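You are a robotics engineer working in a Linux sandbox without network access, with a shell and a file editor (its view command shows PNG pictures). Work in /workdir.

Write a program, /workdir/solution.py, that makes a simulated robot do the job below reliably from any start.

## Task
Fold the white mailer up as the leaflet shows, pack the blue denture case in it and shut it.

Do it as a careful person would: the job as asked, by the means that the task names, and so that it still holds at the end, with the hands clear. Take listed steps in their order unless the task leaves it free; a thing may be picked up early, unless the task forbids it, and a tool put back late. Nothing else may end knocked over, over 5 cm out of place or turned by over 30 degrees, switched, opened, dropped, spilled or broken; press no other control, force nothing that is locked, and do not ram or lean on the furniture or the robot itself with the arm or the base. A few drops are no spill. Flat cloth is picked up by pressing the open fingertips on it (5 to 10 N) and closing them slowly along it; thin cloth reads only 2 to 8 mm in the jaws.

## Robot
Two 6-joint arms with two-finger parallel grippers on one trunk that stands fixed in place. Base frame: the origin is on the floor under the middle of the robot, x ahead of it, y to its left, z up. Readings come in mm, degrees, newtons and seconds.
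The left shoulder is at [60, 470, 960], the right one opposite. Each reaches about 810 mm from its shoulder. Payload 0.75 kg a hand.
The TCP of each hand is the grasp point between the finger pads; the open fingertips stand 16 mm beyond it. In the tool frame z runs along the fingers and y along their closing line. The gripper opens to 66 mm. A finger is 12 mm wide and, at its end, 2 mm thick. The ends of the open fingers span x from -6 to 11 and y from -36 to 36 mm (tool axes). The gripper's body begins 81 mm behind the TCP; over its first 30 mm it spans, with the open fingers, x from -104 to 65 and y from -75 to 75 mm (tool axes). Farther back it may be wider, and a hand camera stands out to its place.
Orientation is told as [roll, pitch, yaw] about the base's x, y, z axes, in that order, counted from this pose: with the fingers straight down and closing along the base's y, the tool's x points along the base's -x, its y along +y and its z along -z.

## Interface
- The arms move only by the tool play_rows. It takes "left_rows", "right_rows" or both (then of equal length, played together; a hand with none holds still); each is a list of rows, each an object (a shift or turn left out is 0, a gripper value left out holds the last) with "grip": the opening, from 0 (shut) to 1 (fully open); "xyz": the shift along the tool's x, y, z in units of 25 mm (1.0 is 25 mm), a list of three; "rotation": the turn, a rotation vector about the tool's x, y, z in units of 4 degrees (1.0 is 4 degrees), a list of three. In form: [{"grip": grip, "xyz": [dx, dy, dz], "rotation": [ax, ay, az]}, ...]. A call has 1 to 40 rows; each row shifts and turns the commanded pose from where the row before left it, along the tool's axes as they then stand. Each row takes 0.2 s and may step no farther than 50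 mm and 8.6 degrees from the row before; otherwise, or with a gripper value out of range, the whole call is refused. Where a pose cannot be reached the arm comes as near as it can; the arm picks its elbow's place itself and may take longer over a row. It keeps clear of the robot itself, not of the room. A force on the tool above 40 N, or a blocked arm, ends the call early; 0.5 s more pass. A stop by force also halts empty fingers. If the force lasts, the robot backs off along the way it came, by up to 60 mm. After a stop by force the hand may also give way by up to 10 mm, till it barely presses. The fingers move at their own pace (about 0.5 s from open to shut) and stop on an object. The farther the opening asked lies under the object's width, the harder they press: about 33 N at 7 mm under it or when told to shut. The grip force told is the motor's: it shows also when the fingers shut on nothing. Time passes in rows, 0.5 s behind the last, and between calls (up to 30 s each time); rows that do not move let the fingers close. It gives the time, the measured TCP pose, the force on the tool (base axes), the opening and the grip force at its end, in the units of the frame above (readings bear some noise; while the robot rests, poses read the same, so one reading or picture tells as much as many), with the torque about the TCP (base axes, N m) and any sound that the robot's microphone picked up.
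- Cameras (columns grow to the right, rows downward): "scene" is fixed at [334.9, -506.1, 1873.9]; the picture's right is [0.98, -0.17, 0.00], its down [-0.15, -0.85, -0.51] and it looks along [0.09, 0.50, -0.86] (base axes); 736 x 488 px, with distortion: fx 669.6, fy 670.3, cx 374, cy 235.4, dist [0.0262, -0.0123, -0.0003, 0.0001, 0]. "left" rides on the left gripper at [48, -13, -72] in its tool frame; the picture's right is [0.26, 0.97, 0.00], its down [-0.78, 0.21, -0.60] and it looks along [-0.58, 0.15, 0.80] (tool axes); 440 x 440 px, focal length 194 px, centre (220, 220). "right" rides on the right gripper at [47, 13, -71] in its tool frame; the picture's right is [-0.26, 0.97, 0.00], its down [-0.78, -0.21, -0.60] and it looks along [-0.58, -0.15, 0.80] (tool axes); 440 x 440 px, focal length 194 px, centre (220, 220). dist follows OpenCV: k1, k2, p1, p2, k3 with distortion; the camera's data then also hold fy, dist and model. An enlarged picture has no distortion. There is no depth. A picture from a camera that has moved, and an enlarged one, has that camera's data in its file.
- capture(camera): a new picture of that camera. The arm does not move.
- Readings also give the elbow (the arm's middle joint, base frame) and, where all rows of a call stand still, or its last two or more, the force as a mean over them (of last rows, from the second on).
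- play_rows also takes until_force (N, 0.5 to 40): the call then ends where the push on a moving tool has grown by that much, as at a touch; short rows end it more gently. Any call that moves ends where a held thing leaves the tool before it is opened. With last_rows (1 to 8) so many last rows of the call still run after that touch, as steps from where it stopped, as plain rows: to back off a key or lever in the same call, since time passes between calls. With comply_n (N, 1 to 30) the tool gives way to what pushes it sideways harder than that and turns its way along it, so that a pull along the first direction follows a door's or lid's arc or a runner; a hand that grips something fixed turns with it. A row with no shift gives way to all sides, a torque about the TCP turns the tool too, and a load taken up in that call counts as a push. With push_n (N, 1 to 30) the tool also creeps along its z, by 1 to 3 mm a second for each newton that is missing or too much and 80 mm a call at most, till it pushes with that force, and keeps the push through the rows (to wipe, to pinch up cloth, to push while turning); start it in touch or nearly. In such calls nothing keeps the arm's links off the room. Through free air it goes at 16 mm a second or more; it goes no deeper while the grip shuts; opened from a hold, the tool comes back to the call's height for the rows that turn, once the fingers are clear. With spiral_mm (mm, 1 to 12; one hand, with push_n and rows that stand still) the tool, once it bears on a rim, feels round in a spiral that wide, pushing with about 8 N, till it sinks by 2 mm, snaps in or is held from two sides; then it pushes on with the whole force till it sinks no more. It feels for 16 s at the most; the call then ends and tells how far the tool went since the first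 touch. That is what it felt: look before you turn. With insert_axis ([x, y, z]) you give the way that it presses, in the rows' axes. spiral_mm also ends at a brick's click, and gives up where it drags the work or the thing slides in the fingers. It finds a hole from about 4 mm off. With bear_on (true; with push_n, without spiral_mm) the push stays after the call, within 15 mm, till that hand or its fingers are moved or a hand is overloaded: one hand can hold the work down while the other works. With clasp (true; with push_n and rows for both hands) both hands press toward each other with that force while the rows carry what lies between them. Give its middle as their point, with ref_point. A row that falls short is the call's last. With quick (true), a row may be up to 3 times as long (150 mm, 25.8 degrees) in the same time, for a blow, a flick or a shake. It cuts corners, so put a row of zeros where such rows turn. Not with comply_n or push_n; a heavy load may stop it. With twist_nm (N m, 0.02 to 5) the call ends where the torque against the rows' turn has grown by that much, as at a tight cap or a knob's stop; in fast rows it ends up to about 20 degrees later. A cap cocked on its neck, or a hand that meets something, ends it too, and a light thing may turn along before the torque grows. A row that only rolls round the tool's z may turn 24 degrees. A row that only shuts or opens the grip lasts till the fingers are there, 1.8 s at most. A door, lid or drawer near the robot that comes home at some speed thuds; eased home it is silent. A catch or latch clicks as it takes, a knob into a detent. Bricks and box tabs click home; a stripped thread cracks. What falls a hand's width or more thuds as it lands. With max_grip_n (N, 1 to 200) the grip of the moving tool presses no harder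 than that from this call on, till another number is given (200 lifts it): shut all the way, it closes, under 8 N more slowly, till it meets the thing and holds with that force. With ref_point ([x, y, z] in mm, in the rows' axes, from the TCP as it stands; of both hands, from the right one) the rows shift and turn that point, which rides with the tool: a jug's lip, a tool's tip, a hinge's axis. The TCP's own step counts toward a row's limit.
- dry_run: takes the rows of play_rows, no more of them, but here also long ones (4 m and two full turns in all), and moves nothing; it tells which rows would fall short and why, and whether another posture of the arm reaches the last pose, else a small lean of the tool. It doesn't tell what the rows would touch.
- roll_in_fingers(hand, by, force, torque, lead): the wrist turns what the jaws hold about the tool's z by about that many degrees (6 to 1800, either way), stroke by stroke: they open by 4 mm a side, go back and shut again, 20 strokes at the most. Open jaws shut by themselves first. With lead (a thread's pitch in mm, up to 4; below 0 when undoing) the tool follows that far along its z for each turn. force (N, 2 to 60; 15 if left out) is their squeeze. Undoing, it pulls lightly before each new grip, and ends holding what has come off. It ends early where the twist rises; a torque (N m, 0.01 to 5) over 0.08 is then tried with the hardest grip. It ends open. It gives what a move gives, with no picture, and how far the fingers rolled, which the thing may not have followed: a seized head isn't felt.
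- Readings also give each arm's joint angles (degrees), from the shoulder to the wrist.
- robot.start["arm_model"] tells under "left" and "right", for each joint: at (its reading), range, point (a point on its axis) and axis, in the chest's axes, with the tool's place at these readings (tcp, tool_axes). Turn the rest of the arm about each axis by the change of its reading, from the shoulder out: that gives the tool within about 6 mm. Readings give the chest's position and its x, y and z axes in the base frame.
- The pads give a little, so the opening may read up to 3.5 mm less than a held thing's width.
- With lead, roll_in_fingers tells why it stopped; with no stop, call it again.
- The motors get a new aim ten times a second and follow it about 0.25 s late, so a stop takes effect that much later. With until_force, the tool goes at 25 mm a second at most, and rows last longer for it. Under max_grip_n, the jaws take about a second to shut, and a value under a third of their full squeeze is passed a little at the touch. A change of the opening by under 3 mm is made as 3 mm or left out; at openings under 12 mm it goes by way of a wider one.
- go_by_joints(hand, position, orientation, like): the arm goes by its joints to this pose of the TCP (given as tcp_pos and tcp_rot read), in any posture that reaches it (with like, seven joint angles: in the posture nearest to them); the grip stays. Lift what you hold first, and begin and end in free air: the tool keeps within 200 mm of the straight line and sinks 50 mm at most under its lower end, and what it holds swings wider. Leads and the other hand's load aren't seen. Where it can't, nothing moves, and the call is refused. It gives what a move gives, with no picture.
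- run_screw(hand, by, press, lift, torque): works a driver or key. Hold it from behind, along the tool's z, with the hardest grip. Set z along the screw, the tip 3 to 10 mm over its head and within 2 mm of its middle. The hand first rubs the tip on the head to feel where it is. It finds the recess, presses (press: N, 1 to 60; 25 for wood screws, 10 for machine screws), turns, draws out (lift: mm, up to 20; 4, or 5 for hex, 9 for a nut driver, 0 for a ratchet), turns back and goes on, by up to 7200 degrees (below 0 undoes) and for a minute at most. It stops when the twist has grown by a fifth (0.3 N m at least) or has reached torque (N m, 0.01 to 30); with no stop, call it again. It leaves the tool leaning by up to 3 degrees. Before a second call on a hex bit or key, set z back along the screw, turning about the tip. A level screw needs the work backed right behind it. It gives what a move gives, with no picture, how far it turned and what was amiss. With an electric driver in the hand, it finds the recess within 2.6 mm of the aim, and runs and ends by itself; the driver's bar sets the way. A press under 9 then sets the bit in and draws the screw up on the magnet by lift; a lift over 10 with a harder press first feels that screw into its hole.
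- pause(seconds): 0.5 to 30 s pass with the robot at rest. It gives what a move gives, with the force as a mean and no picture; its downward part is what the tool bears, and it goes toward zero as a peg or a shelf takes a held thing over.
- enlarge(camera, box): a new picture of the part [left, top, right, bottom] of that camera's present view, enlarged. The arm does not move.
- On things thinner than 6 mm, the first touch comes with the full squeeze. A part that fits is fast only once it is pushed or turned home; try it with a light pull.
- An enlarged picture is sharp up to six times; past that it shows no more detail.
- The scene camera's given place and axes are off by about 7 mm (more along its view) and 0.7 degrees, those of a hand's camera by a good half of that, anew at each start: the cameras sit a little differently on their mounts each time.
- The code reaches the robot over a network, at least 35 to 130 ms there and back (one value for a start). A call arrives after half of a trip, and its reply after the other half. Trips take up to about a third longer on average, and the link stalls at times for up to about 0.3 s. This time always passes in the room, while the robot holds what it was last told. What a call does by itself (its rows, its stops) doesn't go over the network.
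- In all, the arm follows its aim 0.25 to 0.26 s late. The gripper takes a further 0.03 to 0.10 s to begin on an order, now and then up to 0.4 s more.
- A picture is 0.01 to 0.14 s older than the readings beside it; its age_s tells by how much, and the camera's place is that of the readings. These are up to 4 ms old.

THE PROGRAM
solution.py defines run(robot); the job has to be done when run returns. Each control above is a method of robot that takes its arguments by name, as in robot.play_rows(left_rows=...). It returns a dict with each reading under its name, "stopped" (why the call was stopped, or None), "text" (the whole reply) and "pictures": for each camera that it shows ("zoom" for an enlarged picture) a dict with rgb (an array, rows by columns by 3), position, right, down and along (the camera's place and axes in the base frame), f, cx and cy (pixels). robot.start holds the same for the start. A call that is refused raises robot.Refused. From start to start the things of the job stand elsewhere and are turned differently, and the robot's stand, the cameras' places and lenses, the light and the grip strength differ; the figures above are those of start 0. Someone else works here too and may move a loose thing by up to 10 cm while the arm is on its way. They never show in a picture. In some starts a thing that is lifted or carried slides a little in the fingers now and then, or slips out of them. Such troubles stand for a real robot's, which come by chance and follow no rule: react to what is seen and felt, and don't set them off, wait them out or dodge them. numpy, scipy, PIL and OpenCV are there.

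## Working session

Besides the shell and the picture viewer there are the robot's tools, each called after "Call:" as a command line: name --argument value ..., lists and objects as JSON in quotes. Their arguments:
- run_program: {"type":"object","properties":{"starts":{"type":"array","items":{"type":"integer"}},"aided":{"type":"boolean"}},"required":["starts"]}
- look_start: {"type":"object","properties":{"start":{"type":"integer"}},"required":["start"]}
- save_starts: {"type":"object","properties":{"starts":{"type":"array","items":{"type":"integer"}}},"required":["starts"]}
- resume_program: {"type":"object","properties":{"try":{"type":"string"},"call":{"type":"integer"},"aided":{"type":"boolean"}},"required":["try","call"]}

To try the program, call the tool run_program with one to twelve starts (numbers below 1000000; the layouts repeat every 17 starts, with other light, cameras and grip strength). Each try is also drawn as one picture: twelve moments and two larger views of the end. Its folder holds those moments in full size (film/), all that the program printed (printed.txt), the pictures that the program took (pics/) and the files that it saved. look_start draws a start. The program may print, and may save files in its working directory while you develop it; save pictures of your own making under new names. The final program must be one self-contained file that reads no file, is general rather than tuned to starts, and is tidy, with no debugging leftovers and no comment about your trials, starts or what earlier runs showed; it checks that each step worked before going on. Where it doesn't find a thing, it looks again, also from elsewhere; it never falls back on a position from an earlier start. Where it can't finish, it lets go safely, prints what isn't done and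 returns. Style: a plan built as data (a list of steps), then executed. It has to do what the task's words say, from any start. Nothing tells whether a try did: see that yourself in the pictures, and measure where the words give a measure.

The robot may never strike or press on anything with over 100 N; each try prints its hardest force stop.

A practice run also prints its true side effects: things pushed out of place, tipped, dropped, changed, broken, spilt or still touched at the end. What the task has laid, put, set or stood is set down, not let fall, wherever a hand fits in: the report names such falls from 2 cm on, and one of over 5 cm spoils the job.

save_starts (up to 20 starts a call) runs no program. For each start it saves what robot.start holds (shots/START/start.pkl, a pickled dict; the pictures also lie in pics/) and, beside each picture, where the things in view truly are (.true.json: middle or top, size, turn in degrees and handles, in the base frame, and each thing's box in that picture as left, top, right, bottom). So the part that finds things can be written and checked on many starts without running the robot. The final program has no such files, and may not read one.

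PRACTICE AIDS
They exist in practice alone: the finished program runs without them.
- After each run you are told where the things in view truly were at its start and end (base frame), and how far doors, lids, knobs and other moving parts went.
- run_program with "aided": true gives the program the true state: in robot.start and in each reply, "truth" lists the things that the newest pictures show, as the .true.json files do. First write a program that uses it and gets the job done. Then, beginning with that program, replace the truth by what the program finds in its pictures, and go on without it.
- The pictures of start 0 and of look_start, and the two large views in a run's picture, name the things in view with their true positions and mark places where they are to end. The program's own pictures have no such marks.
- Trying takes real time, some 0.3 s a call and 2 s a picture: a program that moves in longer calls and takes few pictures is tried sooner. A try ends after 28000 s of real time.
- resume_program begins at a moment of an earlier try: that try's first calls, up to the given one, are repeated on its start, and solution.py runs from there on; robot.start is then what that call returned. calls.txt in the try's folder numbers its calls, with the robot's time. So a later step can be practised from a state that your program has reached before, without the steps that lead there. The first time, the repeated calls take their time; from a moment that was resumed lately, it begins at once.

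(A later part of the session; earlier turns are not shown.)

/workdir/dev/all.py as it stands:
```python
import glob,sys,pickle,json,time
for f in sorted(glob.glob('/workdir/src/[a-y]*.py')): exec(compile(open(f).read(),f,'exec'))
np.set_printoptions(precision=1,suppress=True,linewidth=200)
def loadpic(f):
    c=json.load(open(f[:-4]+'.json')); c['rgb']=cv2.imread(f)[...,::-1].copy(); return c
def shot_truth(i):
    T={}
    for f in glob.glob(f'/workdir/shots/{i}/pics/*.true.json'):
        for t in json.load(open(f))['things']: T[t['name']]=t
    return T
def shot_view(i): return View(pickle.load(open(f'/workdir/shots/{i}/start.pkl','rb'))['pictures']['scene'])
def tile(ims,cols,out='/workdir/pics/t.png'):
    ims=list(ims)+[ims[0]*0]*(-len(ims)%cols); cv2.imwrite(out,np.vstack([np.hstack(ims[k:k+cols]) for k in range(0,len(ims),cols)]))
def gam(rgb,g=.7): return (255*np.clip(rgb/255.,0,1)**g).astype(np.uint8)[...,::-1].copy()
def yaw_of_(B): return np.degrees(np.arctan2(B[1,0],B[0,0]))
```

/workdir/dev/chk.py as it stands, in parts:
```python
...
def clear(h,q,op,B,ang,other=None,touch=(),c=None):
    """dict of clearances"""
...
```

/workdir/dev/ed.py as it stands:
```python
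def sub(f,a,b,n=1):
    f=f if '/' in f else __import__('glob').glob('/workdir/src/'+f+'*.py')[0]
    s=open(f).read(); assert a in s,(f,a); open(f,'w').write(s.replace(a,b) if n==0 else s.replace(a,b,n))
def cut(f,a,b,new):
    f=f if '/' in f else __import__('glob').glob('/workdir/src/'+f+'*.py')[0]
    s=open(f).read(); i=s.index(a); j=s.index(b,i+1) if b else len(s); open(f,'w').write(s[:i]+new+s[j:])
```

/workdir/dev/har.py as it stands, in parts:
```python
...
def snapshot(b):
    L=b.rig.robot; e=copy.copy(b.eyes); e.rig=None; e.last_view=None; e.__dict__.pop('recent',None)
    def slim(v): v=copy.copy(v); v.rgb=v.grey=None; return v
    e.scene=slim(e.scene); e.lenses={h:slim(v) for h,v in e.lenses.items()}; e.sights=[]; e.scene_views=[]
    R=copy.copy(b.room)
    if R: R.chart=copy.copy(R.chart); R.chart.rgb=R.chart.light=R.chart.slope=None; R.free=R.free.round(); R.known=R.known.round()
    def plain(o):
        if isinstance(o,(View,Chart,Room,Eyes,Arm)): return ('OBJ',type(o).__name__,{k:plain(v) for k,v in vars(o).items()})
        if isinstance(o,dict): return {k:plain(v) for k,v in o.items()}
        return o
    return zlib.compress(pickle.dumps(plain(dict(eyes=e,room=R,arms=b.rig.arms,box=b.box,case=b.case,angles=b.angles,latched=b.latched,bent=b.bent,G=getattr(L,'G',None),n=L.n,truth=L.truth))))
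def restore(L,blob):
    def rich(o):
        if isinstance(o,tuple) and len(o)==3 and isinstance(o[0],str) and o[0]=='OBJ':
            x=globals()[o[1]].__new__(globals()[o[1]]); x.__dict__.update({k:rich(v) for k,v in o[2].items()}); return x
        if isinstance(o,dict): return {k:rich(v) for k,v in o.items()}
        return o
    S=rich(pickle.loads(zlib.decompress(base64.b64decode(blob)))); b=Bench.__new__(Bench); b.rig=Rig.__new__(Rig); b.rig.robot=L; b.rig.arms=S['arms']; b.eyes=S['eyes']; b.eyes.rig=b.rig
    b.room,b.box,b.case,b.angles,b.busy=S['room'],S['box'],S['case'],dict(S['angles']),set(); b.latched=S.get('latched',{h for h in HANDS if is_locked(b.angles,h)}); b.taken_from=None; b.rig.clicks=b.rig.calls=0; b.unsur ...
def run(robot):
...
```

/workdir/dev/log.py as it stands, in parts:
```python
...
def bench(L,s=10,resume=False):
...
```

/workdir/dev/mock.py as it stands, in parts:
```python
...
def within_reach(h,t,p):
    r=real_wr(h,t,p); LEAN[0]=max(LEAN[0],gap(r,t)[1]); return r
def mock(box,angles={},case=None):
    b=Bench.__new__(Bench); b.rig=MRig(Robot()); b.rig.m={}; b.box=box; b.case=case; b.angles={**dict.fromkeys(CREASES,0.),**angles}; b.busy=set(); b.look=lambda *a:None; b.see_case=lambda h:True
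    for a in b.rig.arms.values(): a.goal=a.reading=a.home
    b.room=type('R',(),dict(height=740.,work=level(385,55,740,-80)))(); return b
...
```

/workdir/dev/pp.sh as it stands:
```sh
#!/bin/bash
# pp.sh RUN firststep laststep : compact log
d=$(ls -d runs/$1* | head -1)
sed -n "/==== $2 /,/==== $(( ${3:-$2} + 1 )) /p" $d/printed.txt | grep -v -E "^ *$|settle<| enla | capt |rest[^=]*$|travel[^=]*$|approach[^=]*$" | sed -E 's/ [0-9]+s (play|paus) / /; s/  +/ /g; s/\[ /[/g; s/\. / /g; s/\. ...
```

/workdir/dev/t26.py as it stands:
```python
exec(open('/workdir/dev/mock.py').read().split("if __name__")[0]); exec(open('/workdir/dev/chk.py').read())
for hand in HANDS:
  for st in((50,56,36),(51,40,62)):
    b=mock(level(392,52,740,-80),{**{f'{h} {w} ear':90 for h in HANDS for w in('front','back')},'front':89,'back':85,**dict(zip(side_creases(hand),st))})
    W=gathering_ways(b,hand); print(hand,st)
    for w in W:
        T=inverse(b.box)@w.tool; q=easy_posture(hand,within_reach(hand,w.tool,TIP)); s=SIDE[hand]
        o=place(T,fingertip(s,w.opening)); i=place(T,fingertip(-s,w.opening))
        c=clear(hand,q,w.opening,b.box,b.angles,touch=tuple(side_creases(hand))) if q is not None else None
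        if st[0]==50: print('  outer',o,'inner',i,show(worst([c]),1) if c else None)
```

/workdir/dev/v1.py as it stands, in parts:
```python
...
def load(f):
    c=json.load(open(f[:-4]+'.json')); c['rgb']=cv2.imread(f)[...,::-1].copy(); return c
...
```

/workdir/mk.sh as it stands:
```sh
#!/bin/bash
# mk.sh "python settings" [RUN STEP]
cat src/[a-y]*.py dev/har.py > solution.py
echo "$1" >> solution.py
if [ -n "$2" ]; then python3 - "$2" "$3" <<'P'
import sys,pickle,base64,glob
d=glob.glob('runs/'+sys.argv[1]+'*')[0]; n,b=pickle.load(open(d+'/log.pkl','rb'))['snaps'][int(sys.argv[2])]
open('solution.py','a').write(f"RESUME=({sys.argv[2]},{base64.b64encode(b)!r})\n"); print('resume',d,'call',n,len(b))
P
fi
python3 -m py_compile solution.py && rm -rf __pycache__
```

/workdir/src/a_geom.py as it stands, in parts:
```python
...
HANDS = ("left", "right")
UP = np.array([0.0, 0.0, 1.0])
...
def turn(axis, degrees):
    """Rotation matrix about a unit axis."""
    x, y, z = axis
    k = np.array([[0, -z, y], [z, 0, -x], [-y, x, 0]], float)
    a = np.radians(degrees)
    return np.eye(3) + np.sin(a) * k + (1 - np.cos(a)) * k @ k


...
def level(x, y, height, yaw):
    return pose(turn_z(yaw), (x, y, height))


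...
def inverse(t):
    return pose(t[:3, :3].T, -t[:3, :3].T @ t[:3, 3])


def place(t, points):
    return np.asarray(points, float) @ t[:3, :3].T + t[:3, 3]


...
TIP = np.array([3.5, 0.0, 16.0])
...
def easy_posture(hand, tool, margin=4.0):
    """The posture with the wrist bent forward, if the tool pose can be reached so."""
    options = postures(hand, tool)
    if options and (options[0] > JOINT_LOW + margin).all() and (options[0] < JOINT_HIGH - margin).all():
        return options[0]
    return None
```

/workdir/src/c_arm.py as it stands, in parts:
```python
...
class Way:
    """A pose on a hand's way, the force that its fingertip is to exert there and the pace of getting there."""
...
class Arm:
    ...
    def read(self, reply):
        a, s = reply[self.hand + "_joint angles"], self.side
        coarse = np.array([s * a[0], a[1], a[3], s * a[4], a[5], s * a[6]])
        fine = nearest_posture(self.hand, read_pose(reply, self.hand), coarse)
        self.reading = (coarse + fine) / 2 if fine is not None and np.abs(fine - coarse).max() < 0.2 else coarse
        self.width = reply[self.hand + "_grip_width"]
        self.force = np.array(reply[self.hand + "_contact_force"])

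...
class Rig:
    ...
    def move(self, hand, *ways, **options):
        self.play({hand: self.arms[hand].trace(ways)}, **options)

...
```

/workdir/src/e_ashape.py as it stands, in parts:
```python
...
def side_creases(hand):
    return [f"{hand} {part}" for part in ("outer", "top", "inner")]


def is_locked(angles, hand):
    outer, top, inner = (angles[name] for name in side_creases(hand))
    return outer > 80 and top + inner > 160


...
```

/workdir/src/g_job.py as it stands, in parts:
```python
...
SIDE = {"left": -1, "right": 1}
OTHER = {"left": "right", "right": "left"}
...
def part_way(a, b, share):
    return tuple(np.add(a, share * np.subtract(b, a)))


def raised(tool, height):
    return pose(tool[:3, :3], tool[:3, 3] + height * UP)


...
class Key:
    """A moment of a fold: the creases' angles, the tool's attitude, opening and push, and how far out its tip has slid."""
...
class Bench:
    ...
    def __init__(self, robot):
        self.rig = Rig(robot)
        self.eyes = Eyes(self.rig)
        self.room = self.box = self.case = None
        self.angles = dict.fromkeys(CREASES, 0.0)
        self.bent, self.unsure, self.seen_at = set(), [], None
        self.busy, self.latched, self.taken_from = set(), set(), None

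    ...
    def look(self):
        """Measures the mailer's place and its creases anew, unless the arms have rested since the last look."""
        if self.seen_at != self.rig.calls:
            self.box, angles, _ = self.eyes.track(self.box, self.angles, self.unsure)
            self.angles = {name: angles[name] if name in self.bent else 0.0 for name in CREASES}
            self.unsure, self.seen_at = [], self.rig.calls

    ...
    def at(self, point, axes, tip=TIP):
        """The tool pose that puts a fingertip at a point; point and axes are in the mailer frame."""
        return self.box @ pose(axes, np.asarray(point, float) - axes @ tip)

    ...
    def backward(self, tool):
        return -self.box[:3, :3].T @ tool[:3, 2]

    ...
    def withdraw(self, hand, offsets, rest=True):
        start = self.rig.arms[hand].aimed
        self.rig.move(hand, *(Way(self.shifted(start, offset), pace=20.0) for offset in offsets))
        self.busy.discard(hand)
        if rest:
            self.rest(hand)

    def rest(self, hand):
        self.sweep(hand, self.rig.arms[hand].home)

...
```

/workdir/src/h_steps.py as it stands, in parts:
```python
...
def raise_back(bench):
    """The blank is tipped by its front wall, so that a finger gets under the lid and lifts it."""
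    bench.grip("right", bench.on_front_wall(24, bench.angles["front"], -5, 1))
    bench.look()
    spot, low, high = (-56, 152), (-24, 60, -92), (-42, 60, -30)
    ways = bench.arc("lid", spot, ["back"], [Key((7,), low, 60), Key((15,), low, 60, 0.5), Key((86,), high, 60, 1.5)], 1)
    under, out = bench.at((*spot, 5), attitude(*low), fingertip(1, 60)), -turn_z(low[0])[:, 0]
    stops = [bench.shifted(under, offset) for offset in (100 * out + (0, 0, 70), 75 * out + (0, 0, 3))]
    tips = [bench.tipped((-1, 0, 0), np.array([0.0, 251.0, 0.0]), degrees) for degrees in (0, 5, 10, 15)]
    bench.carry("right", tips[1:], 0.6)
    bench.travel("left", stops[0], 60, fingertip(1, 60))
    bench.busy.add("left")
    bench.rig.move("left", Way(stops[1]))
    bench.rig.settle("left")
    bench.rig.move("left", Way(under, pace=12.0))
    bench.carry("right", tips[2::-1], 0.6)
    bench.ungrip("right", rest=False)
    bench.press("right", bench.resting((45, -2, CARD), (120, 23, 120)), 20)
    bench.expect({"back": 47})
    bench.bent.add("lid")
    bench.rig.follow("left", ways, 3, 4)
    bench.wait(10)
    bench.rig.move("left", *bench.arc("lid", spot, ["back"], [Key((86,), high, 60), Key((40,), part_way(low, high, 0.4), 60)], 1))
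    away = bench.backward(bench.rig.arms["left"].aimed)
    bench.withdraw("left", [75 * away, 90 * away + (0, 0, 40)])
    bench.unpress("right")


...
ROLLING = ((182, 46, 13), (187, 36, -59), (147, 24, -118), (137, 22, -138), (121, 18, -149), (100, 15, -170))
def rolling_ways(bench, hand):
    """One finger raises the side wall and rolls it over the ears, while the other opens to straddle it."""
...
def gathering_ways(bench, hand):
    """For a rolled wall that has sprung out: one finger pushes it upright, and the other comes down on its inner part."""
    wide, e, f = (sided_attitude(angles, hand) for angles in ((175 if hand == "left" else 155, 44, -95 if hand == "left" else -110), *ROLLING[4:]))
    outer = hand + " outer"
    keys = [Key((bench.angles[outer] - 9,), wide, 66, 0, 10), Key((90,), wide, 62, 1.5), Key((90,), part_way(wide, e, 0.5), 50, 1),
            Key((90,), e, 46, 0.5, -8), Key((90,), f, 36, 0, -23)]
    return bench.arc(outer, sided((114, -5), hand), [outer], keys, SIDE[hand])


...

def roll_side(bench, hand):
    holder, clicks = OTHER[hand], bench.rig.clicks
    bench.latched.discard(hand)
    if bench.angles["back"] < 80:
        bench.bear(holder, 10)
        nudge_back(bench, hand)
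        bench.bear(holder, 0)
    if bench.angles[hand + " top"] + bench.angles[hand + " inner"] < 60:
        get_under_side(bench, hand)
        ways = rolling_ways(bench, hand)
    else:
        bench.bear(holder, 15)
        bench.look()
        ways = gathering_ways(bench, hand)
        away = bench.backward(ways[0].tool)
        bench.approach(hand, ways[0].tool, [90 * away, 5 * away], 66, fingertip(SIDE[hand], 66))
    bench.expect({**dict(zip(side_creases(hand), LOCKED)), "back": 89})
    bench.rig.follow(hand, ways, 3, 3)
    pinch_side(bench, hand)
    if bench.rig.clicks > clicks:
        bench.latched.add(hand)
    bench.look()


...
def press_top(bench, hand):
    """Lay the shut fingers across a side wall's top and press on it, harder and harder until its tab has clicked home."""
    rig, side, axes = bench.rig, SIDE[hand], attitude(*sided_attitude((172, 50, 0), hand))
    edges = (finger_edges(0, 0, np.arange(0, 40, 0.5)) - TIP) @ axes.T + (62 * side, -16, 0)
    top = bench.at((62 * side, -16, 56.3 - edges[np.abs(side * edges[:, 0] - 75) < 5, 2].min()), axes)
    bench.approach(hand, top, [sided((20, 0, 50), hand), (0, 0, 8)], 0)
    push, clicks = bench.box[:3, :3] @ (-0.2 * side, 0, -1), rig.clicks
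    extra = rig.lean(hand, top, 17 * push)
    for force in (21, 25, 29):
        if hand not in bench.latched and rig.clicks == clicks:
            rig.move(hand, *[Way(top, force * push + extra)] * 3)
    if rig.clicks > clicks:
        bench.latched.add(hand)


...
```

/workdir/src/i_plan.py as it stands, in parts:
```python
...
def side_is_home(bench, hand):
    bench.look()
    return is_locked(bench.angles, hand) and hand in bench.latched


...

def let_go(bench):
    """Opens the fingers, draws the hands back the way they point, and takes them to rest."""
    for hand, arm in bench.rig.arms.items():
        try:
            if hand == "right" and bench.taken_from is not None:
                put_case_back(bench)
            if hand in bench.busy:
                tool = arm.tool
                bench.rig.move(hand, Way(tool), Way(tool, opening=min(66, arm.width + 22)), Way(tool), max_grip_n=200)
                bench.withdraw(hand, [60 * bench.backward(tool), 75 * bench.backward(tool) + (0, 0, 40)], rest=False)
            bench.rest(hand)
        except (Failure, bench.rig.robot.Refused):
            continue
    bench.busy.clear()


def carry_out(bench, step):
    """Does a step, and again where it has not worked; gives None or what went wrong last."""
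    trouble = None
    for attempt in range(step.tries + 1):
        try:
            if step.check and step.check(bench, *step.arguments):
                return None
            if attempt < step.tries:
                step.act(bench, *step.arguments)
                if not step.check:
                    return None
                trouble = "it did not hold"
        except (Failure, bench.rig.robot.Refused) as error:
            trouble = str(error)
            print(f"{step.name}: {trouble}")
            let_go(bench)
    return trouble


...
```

```bash
cd /workdir && dev/pp.sh 054 13 13 | sed -E 's/ l:e\[[^]]*\] F\[[^]]*\]( w[0-9]+)?( r:)/\2/' | sed -n 10,80p
```

```text
[407] bear<get_under_side r:e[0.2 0.1 -0.4] F[3 -3 2] ro=15 rt=9 ri=8 M=(399,54,743,-77,1)
 track err [-0.8 -0.3] 0.3 {} q0.47 0.5
[409] follow<roll_side r:e[0.2 0.2 0.4] F[2 1 -2] lo=89 ro=30 rt=10 ri=9 M=(399,54,743,-77,2)
[410] follow<roll_side r:e[-0.6 0.2 1.1] F[-0 -0 -3] lo=90 front=90 ro=56 rt=9 ri=8 M=(399,53,744,-78,3)
[411] follow<roll_side r:e[-1.5 -1.1 0.8] F[3 -5 2] lo=89 ro=84 rt=6 ri=6 M=(398,53,744,-78,3)
[412] follow<roll_side r:e[2.1 3.3 2.8] F[-0 5 -0] lo=90 front=89 ro=90 rbe=90 rt=14 ri=10 M=(398,53,743,-78,2)
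[413] follow<roll_side r:e[-4.6 0.9 4.3] F[-3 5 2] w40 lo=89 rbe=91 rt=41 ri=13 M=(398,53,743,-78,1)
[414] follow<roll_side r:e[-0.4 -1.2 -0.8] F[2 -2 5] w66 front=88 rbe=90 rt=66 ri=11 M=(398,53,742,-78,0)
[415] follow<roll_side r:e[4.2 -1.4 -2.2] F[2 -4 6] w66 ro=85 rbe=89 rt=95 ri=12 M=(398,53,741,-78,0)
[416] follow<roll_side r:e[4.1 3.7 2 ] F[2 -3 5] w66 ro=86 rt=91 ri=26
[417] follow<roll_side r:e[0.7 1.4 1.2] F[2 -3 5] w63 rfe=89 ro=87 rt=88 ri=44 M=(398,53,742,-78,0)
[418] follow<roll_side r:e[0.6 0.1 0.7] F[3 -2 3] w38 ro=89 rt=98 ri=61 M=(398,53,741,-78,0)
[419] follow<roll_side r:e[-2.4 0.1 1.6] F[1 -3 3] w35 
[420] follow<roll_side r:e[-2.7 0.4 0.8] F[1 -3 4] w35 
[421] pinch_side<roll_side r:e[1.3 1.3 1.3] F[4 -4 2] w8 rfe=90 ro=90 rbe=90 rt=69 ri=111 M=(398,53,742,-78,0)
[422] pinch_side<roll_side r:e[1.2 1.2 1.5] F[-2 6 17] w8 rt=70 M=(398,53,741,-78,0)
[423] pinch_side<roll_side r:e[-0.2 -1.1 0.7] F[-1 2 -3] w30 rfe=89 ro=89 rbe=89 rt=71 ri=104 M=(397,53,742,-79,0)
[424] withdraw<pinch_side r:e[0.1 0.3 0 ] F[-4 5 -1] w30 
[425] rest<withdraw l:e[-2.2 -0.1 -1 ] F[0 0 15] w2 rfe=88 ro=51 ri=61
[426] rest<withdraw l:e[-2.2 -0.1 -1.1] F[1 0 15] w2 back=89
 track err [0.3 -0.9] 0.6 {'back': 1, 'ro': 1, 'rt': -25} q0.45 1.2
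[428] ungrip<fold_side l:e[-1.2 -0.7 -1.4] F[-1 -0 1] w24 M=(397,53,741,-79,0)
[429] withdraw<ungrip l:e[0.9 -0.7 -1.3] F[3 2 -1] w24 
 track err [0.2 -1.1] 0.7 {'rt': -24} q0.46 0.6
 track err [0.2 -1.1] 0.8 {'rt': -23} q0.47 0.6
[436] grip<fold_side l:e[0.4 0.6 -0.8] F[-2 -2 2] w24 
[437] grip<fold_side l:e[1.9 0.5 0 ] F[-1 0 2] w2 M=(398,52,742,-78,0)
[438] fold_side l:e[1.7 -0.3 -0.4] F[4 2 -2] w2 M=(397,52,742,-78,0)
[439] bear<roll_side l:e[-1.7 -1.6 -0.7] F[4 1 8] w2 M=(395,54,742,-79,1)
 track err [-0.4 -0.7] 0.1 {'rt': -21} q0.45 0.6
[441] travel<approach l:e[-1.8 -1.9 -0.4] F[2 2 8] w2 rt=54
[442] approach<roll_side r:e[0.6 0.4 2.2] F[2 -2 2] w66 M=(395,54,743,-79,1)
[446] follow<roll_side r:e[0 0 -0.1] F[4 -4 1] w66 ro=56 M=(395,55,743,-79,1)
[447] follow<roll_side r:e[0.3 -0.6 0.5] F[4 -3 2] w63 ro=80
roll the right wall over its ears: the right arm cannot follow its way
[448] let_go r:e[-5.2 -4.3 0.7] F[3 -4 1] w63 rfe=89 ro=55 M=(393,79,742,-83,0)
[449] withdraw<let_go r:e[-5.7 -3.7 1.2] F[2 -3 1] w63 M=(393,80,742,-83,0)
[450] rest<let_go r:e[-6.4 -4 1 ] F[3 -3 0] w63 M=(393,80,742,-82,0)
[451] let_go r:e[-1.4 -0.5 -0.1] F[1 -2 1] w66 ro=54 M=(393,82,742,-83,0)
[452] withdraw<let_go r:e[-4 0.6 2.2] F[-2 3 -2] w66 ro=51 M=(393,82,741,-83,0)
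 track err [0.1 -1.3] 0.7 {'back': 1, 'ro': 1} q0.46 4.1
 track err [-0 -1.2] 0.7 {} q0.47 0.5
[460] grip<fold_side l:e[-0.1 0.4 -0.6] F[-3 -3 1] w24 
[461] grip<fold_side l:e[2.4 0.8 0.1] F[-1 -1 1] w2 front=89 M=(394,80,742,-82,0)
[462] fold_side l:e[1.4 1.7 -0.3] F[2 2 -2] w2 M=(395,82,742,-82,0)
[463] bear<roll_side l:e[-1.1 0 -0.6] F[4 1 9] w2 M=(393,83,743,-83,1)
 track err [-0.5 -2.1] 0.6 {} q0.45 0.6
[465] travel<approach l:e[-1.8 -0.7 -1 ] F[3 1 9] w2 M=(392,83,743,-83,2)
[470] follow<roll_side r:e[-0.1 -1.2 -0 ] F[3 -4 2] w66 ro=56
[471] follow<roll_side r:e[-0.5 -0.6 0.2] F[5 -2 3] w63 ro=81
roll the right wall over its ears: the right arm cannot follow its way
[472] let_go r:e[-5 -4.9 -0.8] F[3 -3 2] w63 ro=55 M=(392,107,742,-87,0)
[473] withdraw<let_go r:e[-5.5 -4.5 -0.1] F[2 1 2] w63 M=(392,108,742,-87,0)
[474] rest<let_go r:e[-6.3 -4.1 0.4] F[1 -1 1] w63 M=(392,109,742,-87,0)
[475] let_go r:e[-0.8 1.2 0.2] F[2 -2 1] w66 ro=54 M=(393,110,742,-87,0)
 track err [-0.5 -1.2] 0.4 {'back': 0, 'ro': 1} q0.45 3.7
13@390x3 FAILED roll the right wall over its ears: the right arm cannot follow its way | calls 478 t 828 cpu 14 |
```

View /workdir/runs/054_start0/film.png

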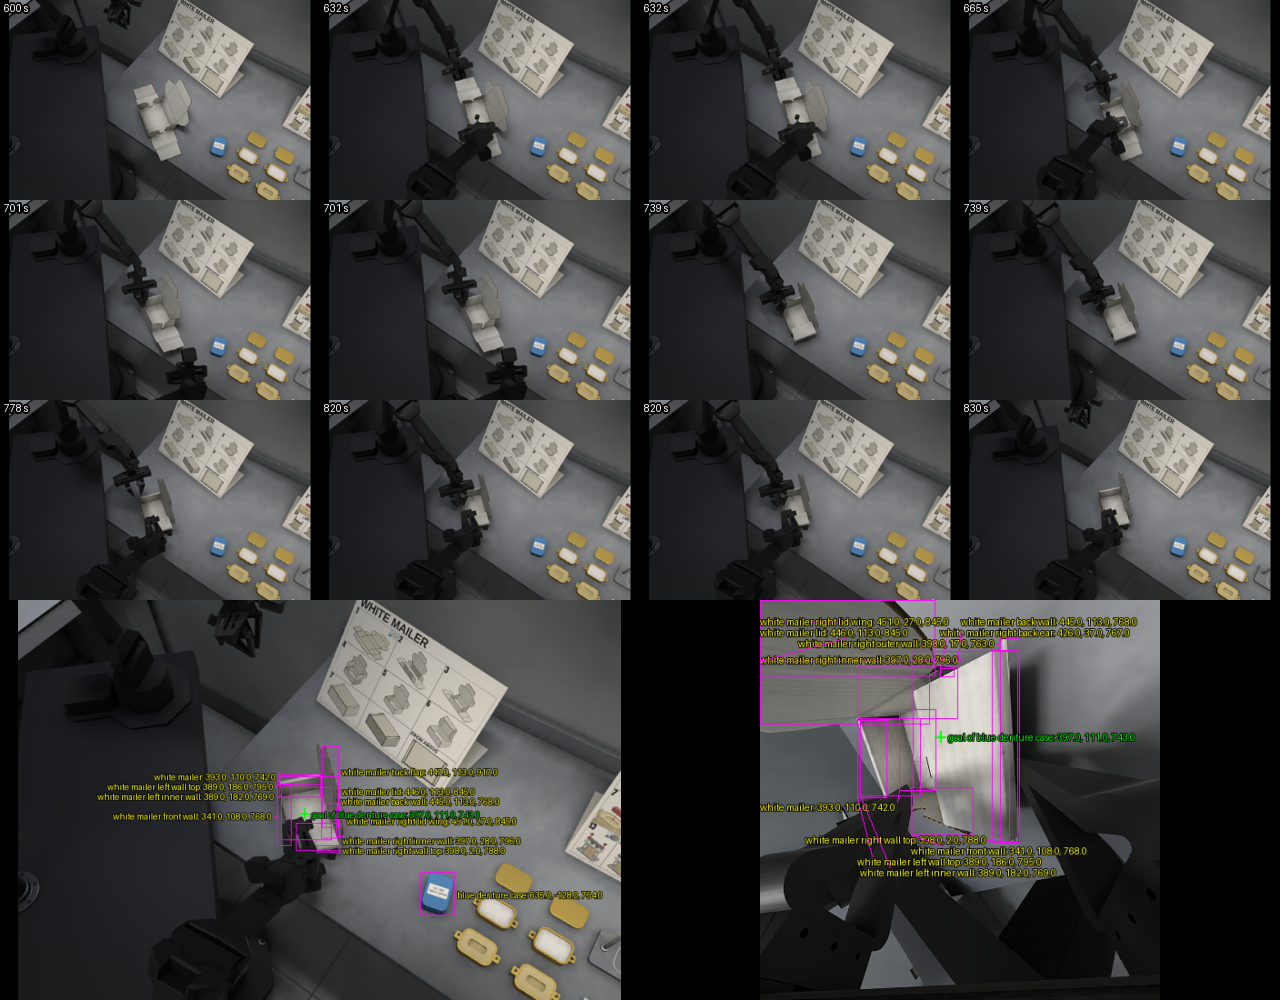

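```bash
cd /workdir && cat > dev/x1.py <<'P'
USE_TRUTH=False
class Done(Exception): pass
def show(bench,hand,msg):
    T=bench.rig.robot.truth; print('    XX',msg,[T[k]['now'] for k in side_creases(hand)],T['back']['now'],round(bench.rig.arms[hand].width,1),(inverse(bench.box)@bench.rig.arms[hand].tool@np.r_[TIP,1])[:3])
def pinch_side(bench, hand):
    rig, arm = bench.rig, bench.rig.arms[hand]; side=SIDE[hand]
    tool = inverse(bench.box) @ arm.aimed
    def P(lean,h=15): return bench.at((74.5 * side, place(tool, TIP)[1], h), turn((0,-side,0),lean)@tool[:3, :3])
    rig.move(hand, Way(P(-5), opening=36), Way(P(-5), opening=0), *[Way(P(-5))] * 4); show(bench,hand,'pinch')
    rig.move(hand, *[Way(P(-5), -12 * UP)] * 2); show(bench,hand,'push')
    for l in (0,4,8,12):
        rig.move(hand, *[Way(P(l), -12 * UP)] * 2); show(bench,hand,f'lean {l}')
    rig.move(hand, *[Way(P(12), -25 * UP)] * 2); show(bench,hand,'push 25')
    low = raised(P(4), arm.tool[2, 3] - P(12)[2, 3])
    rig.move(hand, Way(P(12), -8 * UP,opening=30), Way(low), Way(low)); show(bench,hand,'open')
    bench.withdraw(hand, [70 * bench.backward(low)]); show(bench,hand,'away')
STOP=14
P
./mk.sh "$(cat dev/x1.py)" 053 13
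```

```text
resume runs/053_start0 call 390 276628
```

Call:
resume_program --try "053_start0" --call 390 --aided true

```text
start 0: the program ran to its end; ended at 836 s after 96 calls; force stops 1, the hardest at 51 N; side effects: none; picture: runs/055_start0/film.png
truly, at the start (base frame, mm): white mailer middle [382.0, 44.0, 741.0], turned -44.0 degrees; blue denture case middle [635.0, -128.0, 754.0], turned -31.0 degrees; white mailer inside top [384.0, 47.0, 743.0], turned -44.0 degrees; white mailer left outer wall middle [306.0, 117.0, 741.0], turned to -0.0 degrees (shut 90.0, open 0.0); white mailer left front ear middle [259.0, 57.0, 741.0], turned to -0.0 degrees (shut 90.0, open 0.0); white mailer left wall top middle [285.0, 138.0, 741.0], turned to -0.0 degrees (shut 90.0, open 0.0); white mailer left inner wall middle [264.0, 158.0, 741.0], turned to -0.0 degrees (shut 90.0, open 0.0); white mailer left back ear middle [365.0, 166.0, 741.0], turned to 0.0 degrees (shut 90.0, open 0.0); white mailer front wall middle [327.0, -12.0, 741.0], turned to 0.0 degrees (shut 90.0, open 0.0); white mailer back wall middle [436.0, 100.0, 741.0], turned to -0.0 degrees (shut 90.0, open 0.0); white mailer left lid wing middle [428.0, 215.0, 741.0], turned to 0.0 degrees (shut 90.0, open 0.0); white mailer right front ear middle [398.0, -79.0, 741.0], turned to -0.0 degrees (shut 90.0, open 0.0); white mailer right outer wall middle [457.0, -30.0, 741.0], turned to -0.0 degrees (shut 90.0, open 0.0); white mailer lid middle [489.0, 154.0, 741.0], turned to -0.0 degrees (shut 90.0, open 0.0); white mailer right back ear middle [505.0, 31.0, 741.0], turned to 0.0 degrees (shut 90.0, open 0.0); white mailer right wall top middle [478.0, -50.0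, 741.0], turned to -0.0 degrees (shut 90.0, open 0.0)
truly, at the end (base frame, mm): white mailer middle [395.0, 51.0, 741.0], turned -80.0 degrees; blue denture case middle [635.0, -128.0, 754.0], turned -31.0 degrees; white mailer inside top [399.0, 52.0, 743.0], turned -80.0 degrees; white mailer left lid wing middle [430.0, 145.0, 845.0], turned to 3.6 degrees (shut 90.0, open 0.0); white mailer tuck flap middle [447.0, 60.0, 917.0], turned to 0.0 degrees (shut 90.0, open 0.0); white mailer left wall top middle [382.0, 125.0, 795.0], turned to 90.4 degrees (shut 90.0, open 0.0); white mailer left outer wall middle [381.0, 128.0, 768.0], turned to 89.5 degrees (shut 90.0, open 0.0); white mailer left front ear middle [353.0, 120.0, 767.0], turned to 89.4 degrees (shut 90.0, open 0.0); white mailer left inner wall middle [383.0, 121.0, 769.0], turned to 88.8 degrees (shut 90.0, open 0.0); white mailer left back ear middle [411.0, 130.0, 767.0], turned to 89.4 degrees (shut 90.0, open 0.0); white mailer lid middle [447.0, 60.0, 844.0], turned to 0.4 degrees (shut 90.0, open 0.0); leaflet middle [673.0, 336.0, 873.0], turned -55.0 degrees; white mailer front wall middle [344.0, 42.0, 768.0], turned to 89.3 degrees (shut 90.0, open 0.0); white mailer back wall middle [446.0, 60.0, 768.0], turned to 89.4 degrees (shut 90.0, open 0.0)
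truly, parts that move: white mailer left outer wall turns from 90 (shut) to 0 (open) degrees: -0 at the start, -0 to 89.5 on the way, 89.5 at the end; white mailer left front ear turns from 90 (shut) to 0 (open) degrees: -0 at the start, -0 to 89.4 on the way, 89.4 at the end; white mailer left wall top turns from 90 (shut) to 0 (open) degrees: -0 at the start, -0 to 90.5 on the way, 90.4 at the end; white mailer left inner wall turns from 90 (shut) to 0 (open) degrees: -0 at the start, -0 to 88.8 on the way, 88.8 at the end; white mailer left back ear turns from 90 (shut) to 0 (open) degrees: 0 at the start, 0 to 89.4 on the way, 89.4 at the end; white mailer front wall turns from 90 (shut) to 0 (open) degrees: 0 at the start, 0 to 89.6 on the way, 89.3 at the end; white mailer back wall turns from 90 (shut) to 0 (open) degrees: -0 at the start, -0 to 89.4 on the way, 89.4 at the end; white mailer left lid wing turns from 90 (shut) to 0 (open) degrees: 0 at the start, 0 to 3.6 on the way, 3.6 at the end
                                                                                                                                                                                                                                                                                                                                                                                                                                                                                                                                                                                                                                                                                                                                                                                                                                                                                                                                                                                                                                                                                                                                                                                                                                                                                                                                                                                                                                   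                                                                                                                                                                                                                                                                                                                                                                                                                                                                                                                                                                                                                                                                                                                                                                                                                                                                                                                                                                                                            
13@390x3 FAILED roll the right wall over its ears: it did not hold | calls 486 t 836 cpu 6 | 428:stopped in row 2 (right hand): the force on the to
```

```bash
cd /workdir && dev/pp.sh 055 13 13 l | grep -E "XX|pinch|click|lean" | head -30
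```

```text
[421] pinch_side<roll_side r:e[0.2 1.1 -0.7] F[-5 4 -0] w9 rfe=90 ro=90 rbe=90 rt=70 ri=110 M=(399,54,742,-78,1)
 XX pinch [89.9, 69.8, 110.3] 88.5 9.2 [74.7 -3.8 14.3]
[422] pinch_side<roll_side r:e[0.9 -1 -0.5] F[-8 9 3] w9 M=(398,53,742,-79,1)
 XX push [89.9, 69.5, 110.5] 88.5 9.4 [75.4 -5.9 14.5]
[423] pinch_side<roll_side r:e[2.6 -3.4 -1.7] F[2 -2 12] w8 rt=74 ri=106 M=(397,51,741,-80,0)
 XX lean 0 [89.8, 74.2, 106.0] 88.5 8.4 [77.1 -8.3 13.3]
[424] pinch_side<roll_side r:e[2.8 -3.2 -1.9] F[4 -3 13] w8 back=89 rt=78 ri=103
 XX lean 4 [90.4, 77.5, 102.9] 88.6 8.2 [77.3 -8.1 13.1]
[425] pinch_side<roll_side r:e[2.9 -3.2 -2.2] F[7 -5 14] w9 rt=80 ri=100 >> ['heard: click']
 XX lean 8 [90.4, 80.1, 100.4] 88.6 8.6 [77.4 -8.1 12.8]
[426] pinch_side<roll_side r:e[3.3 -3.4 -2.6] F[11 -8 16] w10 rt=81 ri=99 M=(397,52,741,-80,0)
 XX lean 12 [90.5, 81.1, 99.3] 88.6 9.6 [77.8 -8.3 12.4]
[427] pinch_side<roll_side r:e[3.2 -3.3 -2.8] F[10 -0 27] w9 rt=82
 XX push 25 [90.5, 81.7, 98.8] 88.7 9.0 [77.7 -8.2 12.2]
[428] pinch_side<roll_side r:e[4.1 -7.1 -6.6] F[1 -1 0] w22 front=89 rfe=89 rbe=89 rt=81 ri=98 M=(397,51,742,-80,0) >> ['stopped in row 2 (right hand): the force on the tool passed its limit at 51 N (
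[450] lean<press_top r:e[1.1 -1 -2.1] F[1 -1 7] rt=82 ri=97
[451] lean<press_top r:e[0.6 -1.4 -3.5] F[-1 1 12] ro=89 rt=93 ri=86 M=(398,51,742,-79,0)
[452] lean<press_top r:e[0.5 -1.7 -3.8] F[-2 3 21] ro=90 rt=95 ri=84
[475] lean<press_top r:e[1.8 -0.4 -2.2] F[2 -0 8] 
[476] lean<press_top r:e[1.5 -1.1 -2.5] F[0 2 13] 
[477] lean<press_top r:e[1.1 -1.1 -2.5] F[1 3 21] rfe=90 rbe=90
```

```bash
cd /workdir && export OMP_NUM_THREADS=1 && cat > dev/t27.py <<'P'
exec(open('/workdir/dev/mock.py').read().split("if __name__")[0])
P=pickle.load(open('runs/054_start0/log.pkl','rb'))
for e in P['log']:
    if e['n'] in(441,446,447): print(e['n'],e['reply']['right_joint angles'])
for hand in HANDS:
    b=mock(level(395,55,740,-79),{**{f'{h} {w} ear':90 for h in HANDS for w in('front','back')},'front':89,'back':85,**dict(zip(side_creases(hand),(51,40,60)))})
    for w in gathering_ways(b,hand)[::2]: print(hand,easy_posture(hand,within_reach(hand,w.tool,TIP)))
    for w in rolling_ways(b,hand)[::4]: print('  roll',hand,easy_posture(hand,within_reach(hand,w.tool,TIP)))
P
python3 dev/t27.py
```

```text
441 [39.2, 19.5, 0.0, 115.2, 73.1, 25.5, 148.9]
446 [45.6, 35.4, 0.0, 101.4, 80.1, 20.7, 146.9]
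447 [47.1, 36.3, 0.0, 99.0, 76.7, 20.3, 151.4]
left [ -34.6   24.1  126.3 -104.1   27.  -128.7]
left [ -35.9   24.   124.5 -101.9   26.  -132.4]
left [ -37.2   24.6  122.7 -100.7   25.1 -134.9]
left [ -38.3   25.7  120.9 -100.6   24.3 -136.1]
left [-52.4  27.7 110.2  22.7  20.3  96.8]
left [-53.7  32.7 101.2  19.6  34.6 100.3]
left [-54.   35.7  97.8  19.5  39.5 100.6]
  roll left [-19.   28.5 133.2 -99.2  40.1 141.5]
  roll left [-25.8  19.3 128.1 -79.6  34.6 146. ]
  roll left [-33.8  20.3 117.6 -61.4  32.6 153.3]
  roll left [-43.1  20.4 116.5 -35.9  18.6 143.6]
  roll left [-47.2  21.5 117.1   1.6  17.4 115.4]
  roll left [-48.5  24.  114.5  11.8  19.9 113.1]
  roll left [-50.4  27.3 110.8  17.5  23.3 107. ]
  roll left [-52.9  31.8 103.5  20.4  35.3 100.4]
right [ 43.5  35.4 102.6  83.2  22.1 142.8]
right [ 44.8  35.4 101.1  79.9  21.4 147.3]
right [ 45.9  36.   99.5  77.7  20.9 150.5]
right [ 47.   37.   97.9  76.5  20.3 152.6]
right [  54.9   41.    84.1   -3.6   30.5 -132.2]
right [  56.4   46.2   74.3   -8.8   43.9 -129.1]
right [  57.1   49.3   70.2  -11.7   48.9 -127.1]
  roll right [  27.2   43.6   95.1   65.    50.3 -110.9]
  roll right [  32.4   38.1   90.8   54.1   51.5 -127.2]
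  roll right [  39.3   39.7   81.2   44.6   53.  -145. ]
  roll right [  46.    37.1   85.6   31.7   38.4 -152.7]
  roll right [  48.9   36.4   88.9   14.3   32.6 -147.6]
  roll right [  50.4   38.4   86.8    6.7   32.9 -148.6]
  roll right [  52.4   41.1   83.6    0.2   34.6 -142. ]
  roll right [  55.4   45.3   76.6  -10.5   44.3 -128.9]
```

```bash
cd /workdir && export OMP_NUM_THREADS=1 && python3 - <<'P'
exec(open('dev/ed.py').read())
H='h_'
sub(H,'((175 if hand == "left" else 155, 44, -95 if hand == "left" else -110), *ROLLING[4:])','((146, 32, -122), *ROLLING[4:])')
sub(H,'''Key((bench.angles[outer] - 9,), wide, 66, 0, 10), Key((90,), wide, 62, 1.5), Key((90,), part_way(wide, e, 0.5), 50, 1),''','''Key((bench.angles[outer] - 9,), wide, 66, 0, 10), Key((90,), wide, 66, 1.5, 6), Key((90,), part_way(wide, e, 0.5), 50, 1),''')
cut(H,'def pinch_side','def roll_side','''def pinch_side(bench, hand):
    """The fingers that straddle the rolled wall pinch it upright, which leads its tab over the floor to the slot.
    Then they rock inward, so that the inner finger draws the tab down into it."""
    rig, arm, side = bench.rig, bench.rig.arms[hand], SIDE[hand]
    tool = inverse(bench.box) @ arm.aimed

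    def pinch(lean, height):
        return bench.at((74.5 * side, place(tool, TIP)[1], height), turn((0, -side, 0), lean) @ tool[:3, :3])

    for height in (14, 10):
        rig.move(hand, Way(pinch(-3, height), opening=36), Way(pinch(-3, height), opening=0), *[Way(pinch(-3, height))] * 4)
        if arm.width < 12.5:
            break
    for lean in (-3, 1, 5, 8, 10):
        if not has_clicked(bench, hand):
            rig.move(hand, *[Way(pinch(lean, height), -13 * UP)] * 2)
    last = arm.aimed
    rig.move(hand, *[Way(last, -4 * UP)] * 2, Way(last, -4 * UP, opening=30), Way(last), Way(pinch(0, height + 3)))
    bench.withdraw(hand, [70 * bench.backward(tool)])


def has_clicked(bench, hand):
    return bench.rig.clicks > bench.clicks_before[hand]


''')
sub(H,'''    holder, clicks = OTHER[hand], bench.rig.clicks
    bench.latched.discard(hand)
''','''    holder, bench.clicks_before[hand] = OTHER[hand], bench.rig.clicks
    bench.pressed.discard(hand)
''')
sub(H,'''    if bench.rig.clicks > clicks:
        bench.latched.add(hand)
    bench.look()
''','''    bench.look()
''')
sub(H,'''    push, clicks = bench.box[:3, :3] @ (-0.2 * side, 0, -1), rig.clicks
''','''    push = bench.box[:3, :3] @ (-0.2 * side, 0, -1)
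''')
sub(H,'if hand not in bench.latched and rig.clicks == clicks:','if not has_clicked(bench, hand):')
sub(H,'''    if rig.clicks > clicks:
        bench.latched.add(hand)
''','''    bench.pressed.add(hand)
''')
sub('g_','self.busy, self.latched, self.taken_from = set(), set(), None','self.busy, self.taken_from = set(), None\n        self.pressed, self.clicks_before = set(), dict.fromkeys(HANDS, 0)')
sub('i_','hand in bench.latched','hand in bench.pressed')
sub('dev/har.py',"b.latched=S.get('latched',{h for h in HANDS if is_locked(b.angles,h)});","b.pressed={h for h in HANDS if is_locked(b.angles,h)}; b.clicks_before={h:-(h in b.pressed) for h in HANDS};")
sub('dev/har.py',"latched=b.latched,","")
cut('i_','def let_go','def carry_out','''def let_go(bench):
    """Puts back what is carried, opens the fingers, draws the hands back the way they point, and takes them to rest."""
    def attempt(action, *arguments, **options):
        try:
            action(*arguments, **options)
        except (Failure, bench.rig.robot.Refused):
            return False
        return True

    if bench.taken_from is not None:
        attempt(put_case_back, bench)
    for hand in sorted(bench.busy, key=lambda hand: bench.rig.arms[hand].force[2]):
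        arm = bench.rig.arms[hand]
        tool, back = arm.tool, bench.backward(arm.tool)
        attempt(bench.rig.move, hand, Way(tool), Way(tool, opening=min(66, arm.width + 22)), Way(tool), max_grip_n=200)
        for offsets in ([60 * back, 75 * back + (0, 0, 40)], [20 * back, 20 * back + (0, 0, 70)], [(0, 0, 80)]):
            if attempt(bench.withdraw, hand, offsets, rest=False):
                break
    bench.busy.clear()
    for hand, arm in bench.rig.arms.items():
        if bench.box is None or not attempt(bench.rest, hand):
            attempt(bench.rig.jump, hand, arm.home)


''')
P
python3 dev/t27.py | grep -v roll; python3 dev/t26.py | cut -c1-130 | awk 'NR%3==0'; ./mk.sh "USE_TRUTH=False" 052_start0 12
```

```text
441 [39.2, 19.5, 0.0, 115.2, 73.1, 25.5, 148.9]
446 [45.6, 35.4, 0.0, 101.4, 80.1, 20.7, 146.9]
447 [47.1, 36.3, 0.0, 99.0, 76.7, 20.3, 151.4]
left [-47.8  22.7 122.8  31.8   2.9  87.8]
left [-48.8  22.4 120.5  21.6   5.5  97.2]
left [-49.8  23.  118.1  19.8   7.5  98.3]
left [-50.6  24.1 115.7  19.8   8.8  97.6]
left [-52.7  27.1 110.1  24.3  20.8  94.2]
left [-53.2  31.2 102.8  18.6  32.1 101.2]
left [-53.9  34.2  99.5  19.8  37.1 100.1]
right [  48.4   36.1   96.1   30.1   19.7 -166.6]
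right [  49.5   36.    94.    26.    21.2 -161.4]
right [  50.7   36.5   91.8   23.1   22.3 -157.5]
right [  51.7   37.6   89.6   20.8   23.1 -154.3]
right [  54.2   40.2   84.6    0.2   30.2 -135.9]
right [  55.8   44.8   76.    -6.3   41.9 -131.2]
right [  56.8   47.7   72.4  -10.6   46.3 -127.8]
  outer [-110.    -5.    33.6] inner [-51.1  -7.5  63.3] plate=32 !sing=4(@0/1)
  outer [-91.8  -5.   42.4] inner [-32.9  -7.5  72.1] plate=38 !sing=7(@0/1)
  outer [-80.1  -5.   40.3] inner [-26.3  -7.   61.8] !fing=2(f-1/left front ear@0/1) plate=39 !sing=15(@0/1)
  outer [-79.8  -5.   29.2] inner [-34.4  -6.   36.6] body=23 !fing=2(f-1/left front ear@0/1) plate=44 sing=32
  outer [-79.7  -5.   14.3] inner [-43.7  -5.2  15.9] body=15 !fing=3(f-1/left back ear@0/1) plate=42 sing=39
  outer [115.5  -5.   28.4] inner [56.6 -7.5 58. ] joint=10 sing=18
  outer [97.8 -5.  40.6] inner [38.9 -7.5 70.3] joint=17 sing=21
  outer [80.2 -5.  43.3] inner [21.3 -7.5 72.9] !fing=3(f+1/right front ear@0/1) joint=23 sing=22
  outer [79.9 -5.  33.3] inner [33.1 -6.2 44. ] !fing=3(f+1/right front ear@0/1) sing=35
  outer [79.7 -5.  19.2] inner [40.5 -5.4 22.4] body=20 !fing=3(f+1/right front ear@0/1) joint=23
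resume runs/052_start0 call 332 276596
```

Call:
resume_program --try "052_start0" --call 332 --aided true

```text
start 0: the program ran to its end; ended at 1033 s after 278 calls; force stops 0; side effects: none; picture: runs/056_start0/film.png
truly, at the start (base frame, mm): white mailer middle [382.0, 44.0, 741.0], turned -44.0 degrees; blue denture case middle [635.0, -128.0, 754.0], turned -31.0 degrees; white mailer inside top [384.0, 47.0, 743.0], turned -44.0 degrees; white mailer left outer wall middle [306.0, 117.0, 741.0], turned to -0.0 degrees (shut 90.0, open 0.0); white mailer left front ear middle [259.0, 57.0, 741.0], turned to -0.0 degrees (shut 90.0, open 0.0); white mailer left wall top middle [285.0, 138.0, 741.0], turned to -0.0 degrees (shut 90.0, open 0.0); white mailer left inner wall middle [264.0, 158.0, 741.0], turned to -0.0 degrees (shut 90.0, open 0.0); white mailer left back ear middle [365.0, 166.0, 741.0], turned to 0.0 degrees (shut 90.0, open 0.0); white mailer front wall middle [327.0, -12.0, 741.0], turned to 0.0 degrees (shut 90.0, open 0.0); white mailer back wall middle [436.0, 100.0, 741.0], turned to -0.0 degrees (shut 90.0, open 0.0); white mailer left lid wing middle [428.0, 215.0, 741.0], turned to 0.0 degrees (shut 90.0, open 0.0); white mailer right front ear middle [398.0, -79.0, 741.0], turned to -0.0 degrees (shut 90.0, open 0.0); white mailer right outer wall middle [457.0, -30.0, 741.0], turned to -0.0 degrees (shut 90.0, open 0.0); white mailer lid middle [489.0, 154.0, 741.0], turned to -0.0 degrees (shut 90.0, open 0.0); white mailer right back ear middle [505.0, 31.0, 741.0], turned to 0.0 degrees (shut 90.0, open 0.0); white mailer right wall top middle [478.0, -50.0, 741.0], turned to -0.0 degrees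 (shut 90.0, open 0.0)
truly, at the end (base frame, mm): white mailer middle [377.0, 27.0, 741.0], turned -61.0 degrees; blue denture case middle [370.0, 25.0, 757.0], turned -27.0 degrees; white mailer inside top [380.0, 29.0, 743.0], turned -61.0 degrees; white mailer left lid wing middle [386.0, 131.0, 845.0], turned to 3.6 degrees (shut 90.0, open 0.0); white mailer tuck flap middle [419.0, 51.0, 907.0], turned to 62.4 degrees (shut 90.0, open 0.0); white mailer left wall top middle [340.0, 93.0, 794.0], turned to 94.0 degrees (shut 90.0, open 0.0); white mailer lid middle [429.0, 56.0, 844.0], turned to -8.3 degrees (shut 90.0, open 0.0); white mailer left back ear middle [366.0, 107.0, 767.0], turned to 89.4 degrees (shut 90.0, open 0.0); white mailer left outer wall middle [338.0, 96.0, 768.0], turned to 89.5 degrees (shut 90.0, open 0.0); white mailer left inner wall middle [342.0, 90.0, 768.0], turned to 85.2 degrees (shut 90.0, open 0.0); white mailer left front ear middle [314.0, 78.0, 767.0], turned to 89.4 degrees (shut 90.0, open 0.0); leaflet middle [673.0, 336.0, 873.0], turned -55.0 degrees; white mailer back wall middle [422.0, 53.0, 768.0], turned to 89.5 degrees (shut 90.0, open 0.0); white mailer right lid wing middle [471.0, -19.0, 845.0], turned to 0.0 degrees (shut 90.0, open 0.0)
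truly, parts that move: white mailer left outer wall turns from 90 (shut) to 0 (open) degrees: -0 at the start, -0 to 90.6 on the way, 89.5 at the end; white mailer left front ear turns from 90 (shut) to 0 (open) degrees: -0 at the start, -0 to 93.2 on the way, 89.4 at the end; white mailer left wall top turns from 90 (shut) to 0 (open) degrees: -0 at the start, -0 to 95.1 on the way, 94 at the end; white mailer left inner wall turns from 90 (shut) to 0 (open) degrees: -0 at the start, -0 to 111.6 on the way, 85.2 at the end; white mailer left back ear turns from 90 (shut) to 0 (open) degrees: 0 at the start, 0 to 90.9 on the way, 89.4 at the end; white mailer front wall turns from 90 (shut) to 0 (open) degrees: 0 at the start, 0 to 92.2 on the way, 89.5 at the end; white mailer back wall turns from 90 (shut) to 0 (open) degrees: -0 at the start, -0 to 92.5 on the way, 89.5 at the end; white mailer left lid wing turns from 90 (shut) to 0 (open) degrees: 0 at the start, 0 to 3.7 on the way, 3.6 at the end
                                                                                                                                                                                                                                                                                                                                                                                                                                                                                                                                                                                                                                                                                                                                                                                                                                                                                                                                                                                                                                                                                                                                                                                                                                                                                                                                                                                                                                    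                                                                                                                                                                                                                                                                                                                                                                                                                                                                                                                                                                                                                                                                                                                                                                                                                                                                                                                                                                                                                                        
12@332 13@396 14@449 15@491x2 16@534x3 FAILED turn the case along the box: it did not hold | calls 610 t 1032 cpu 22 |
```

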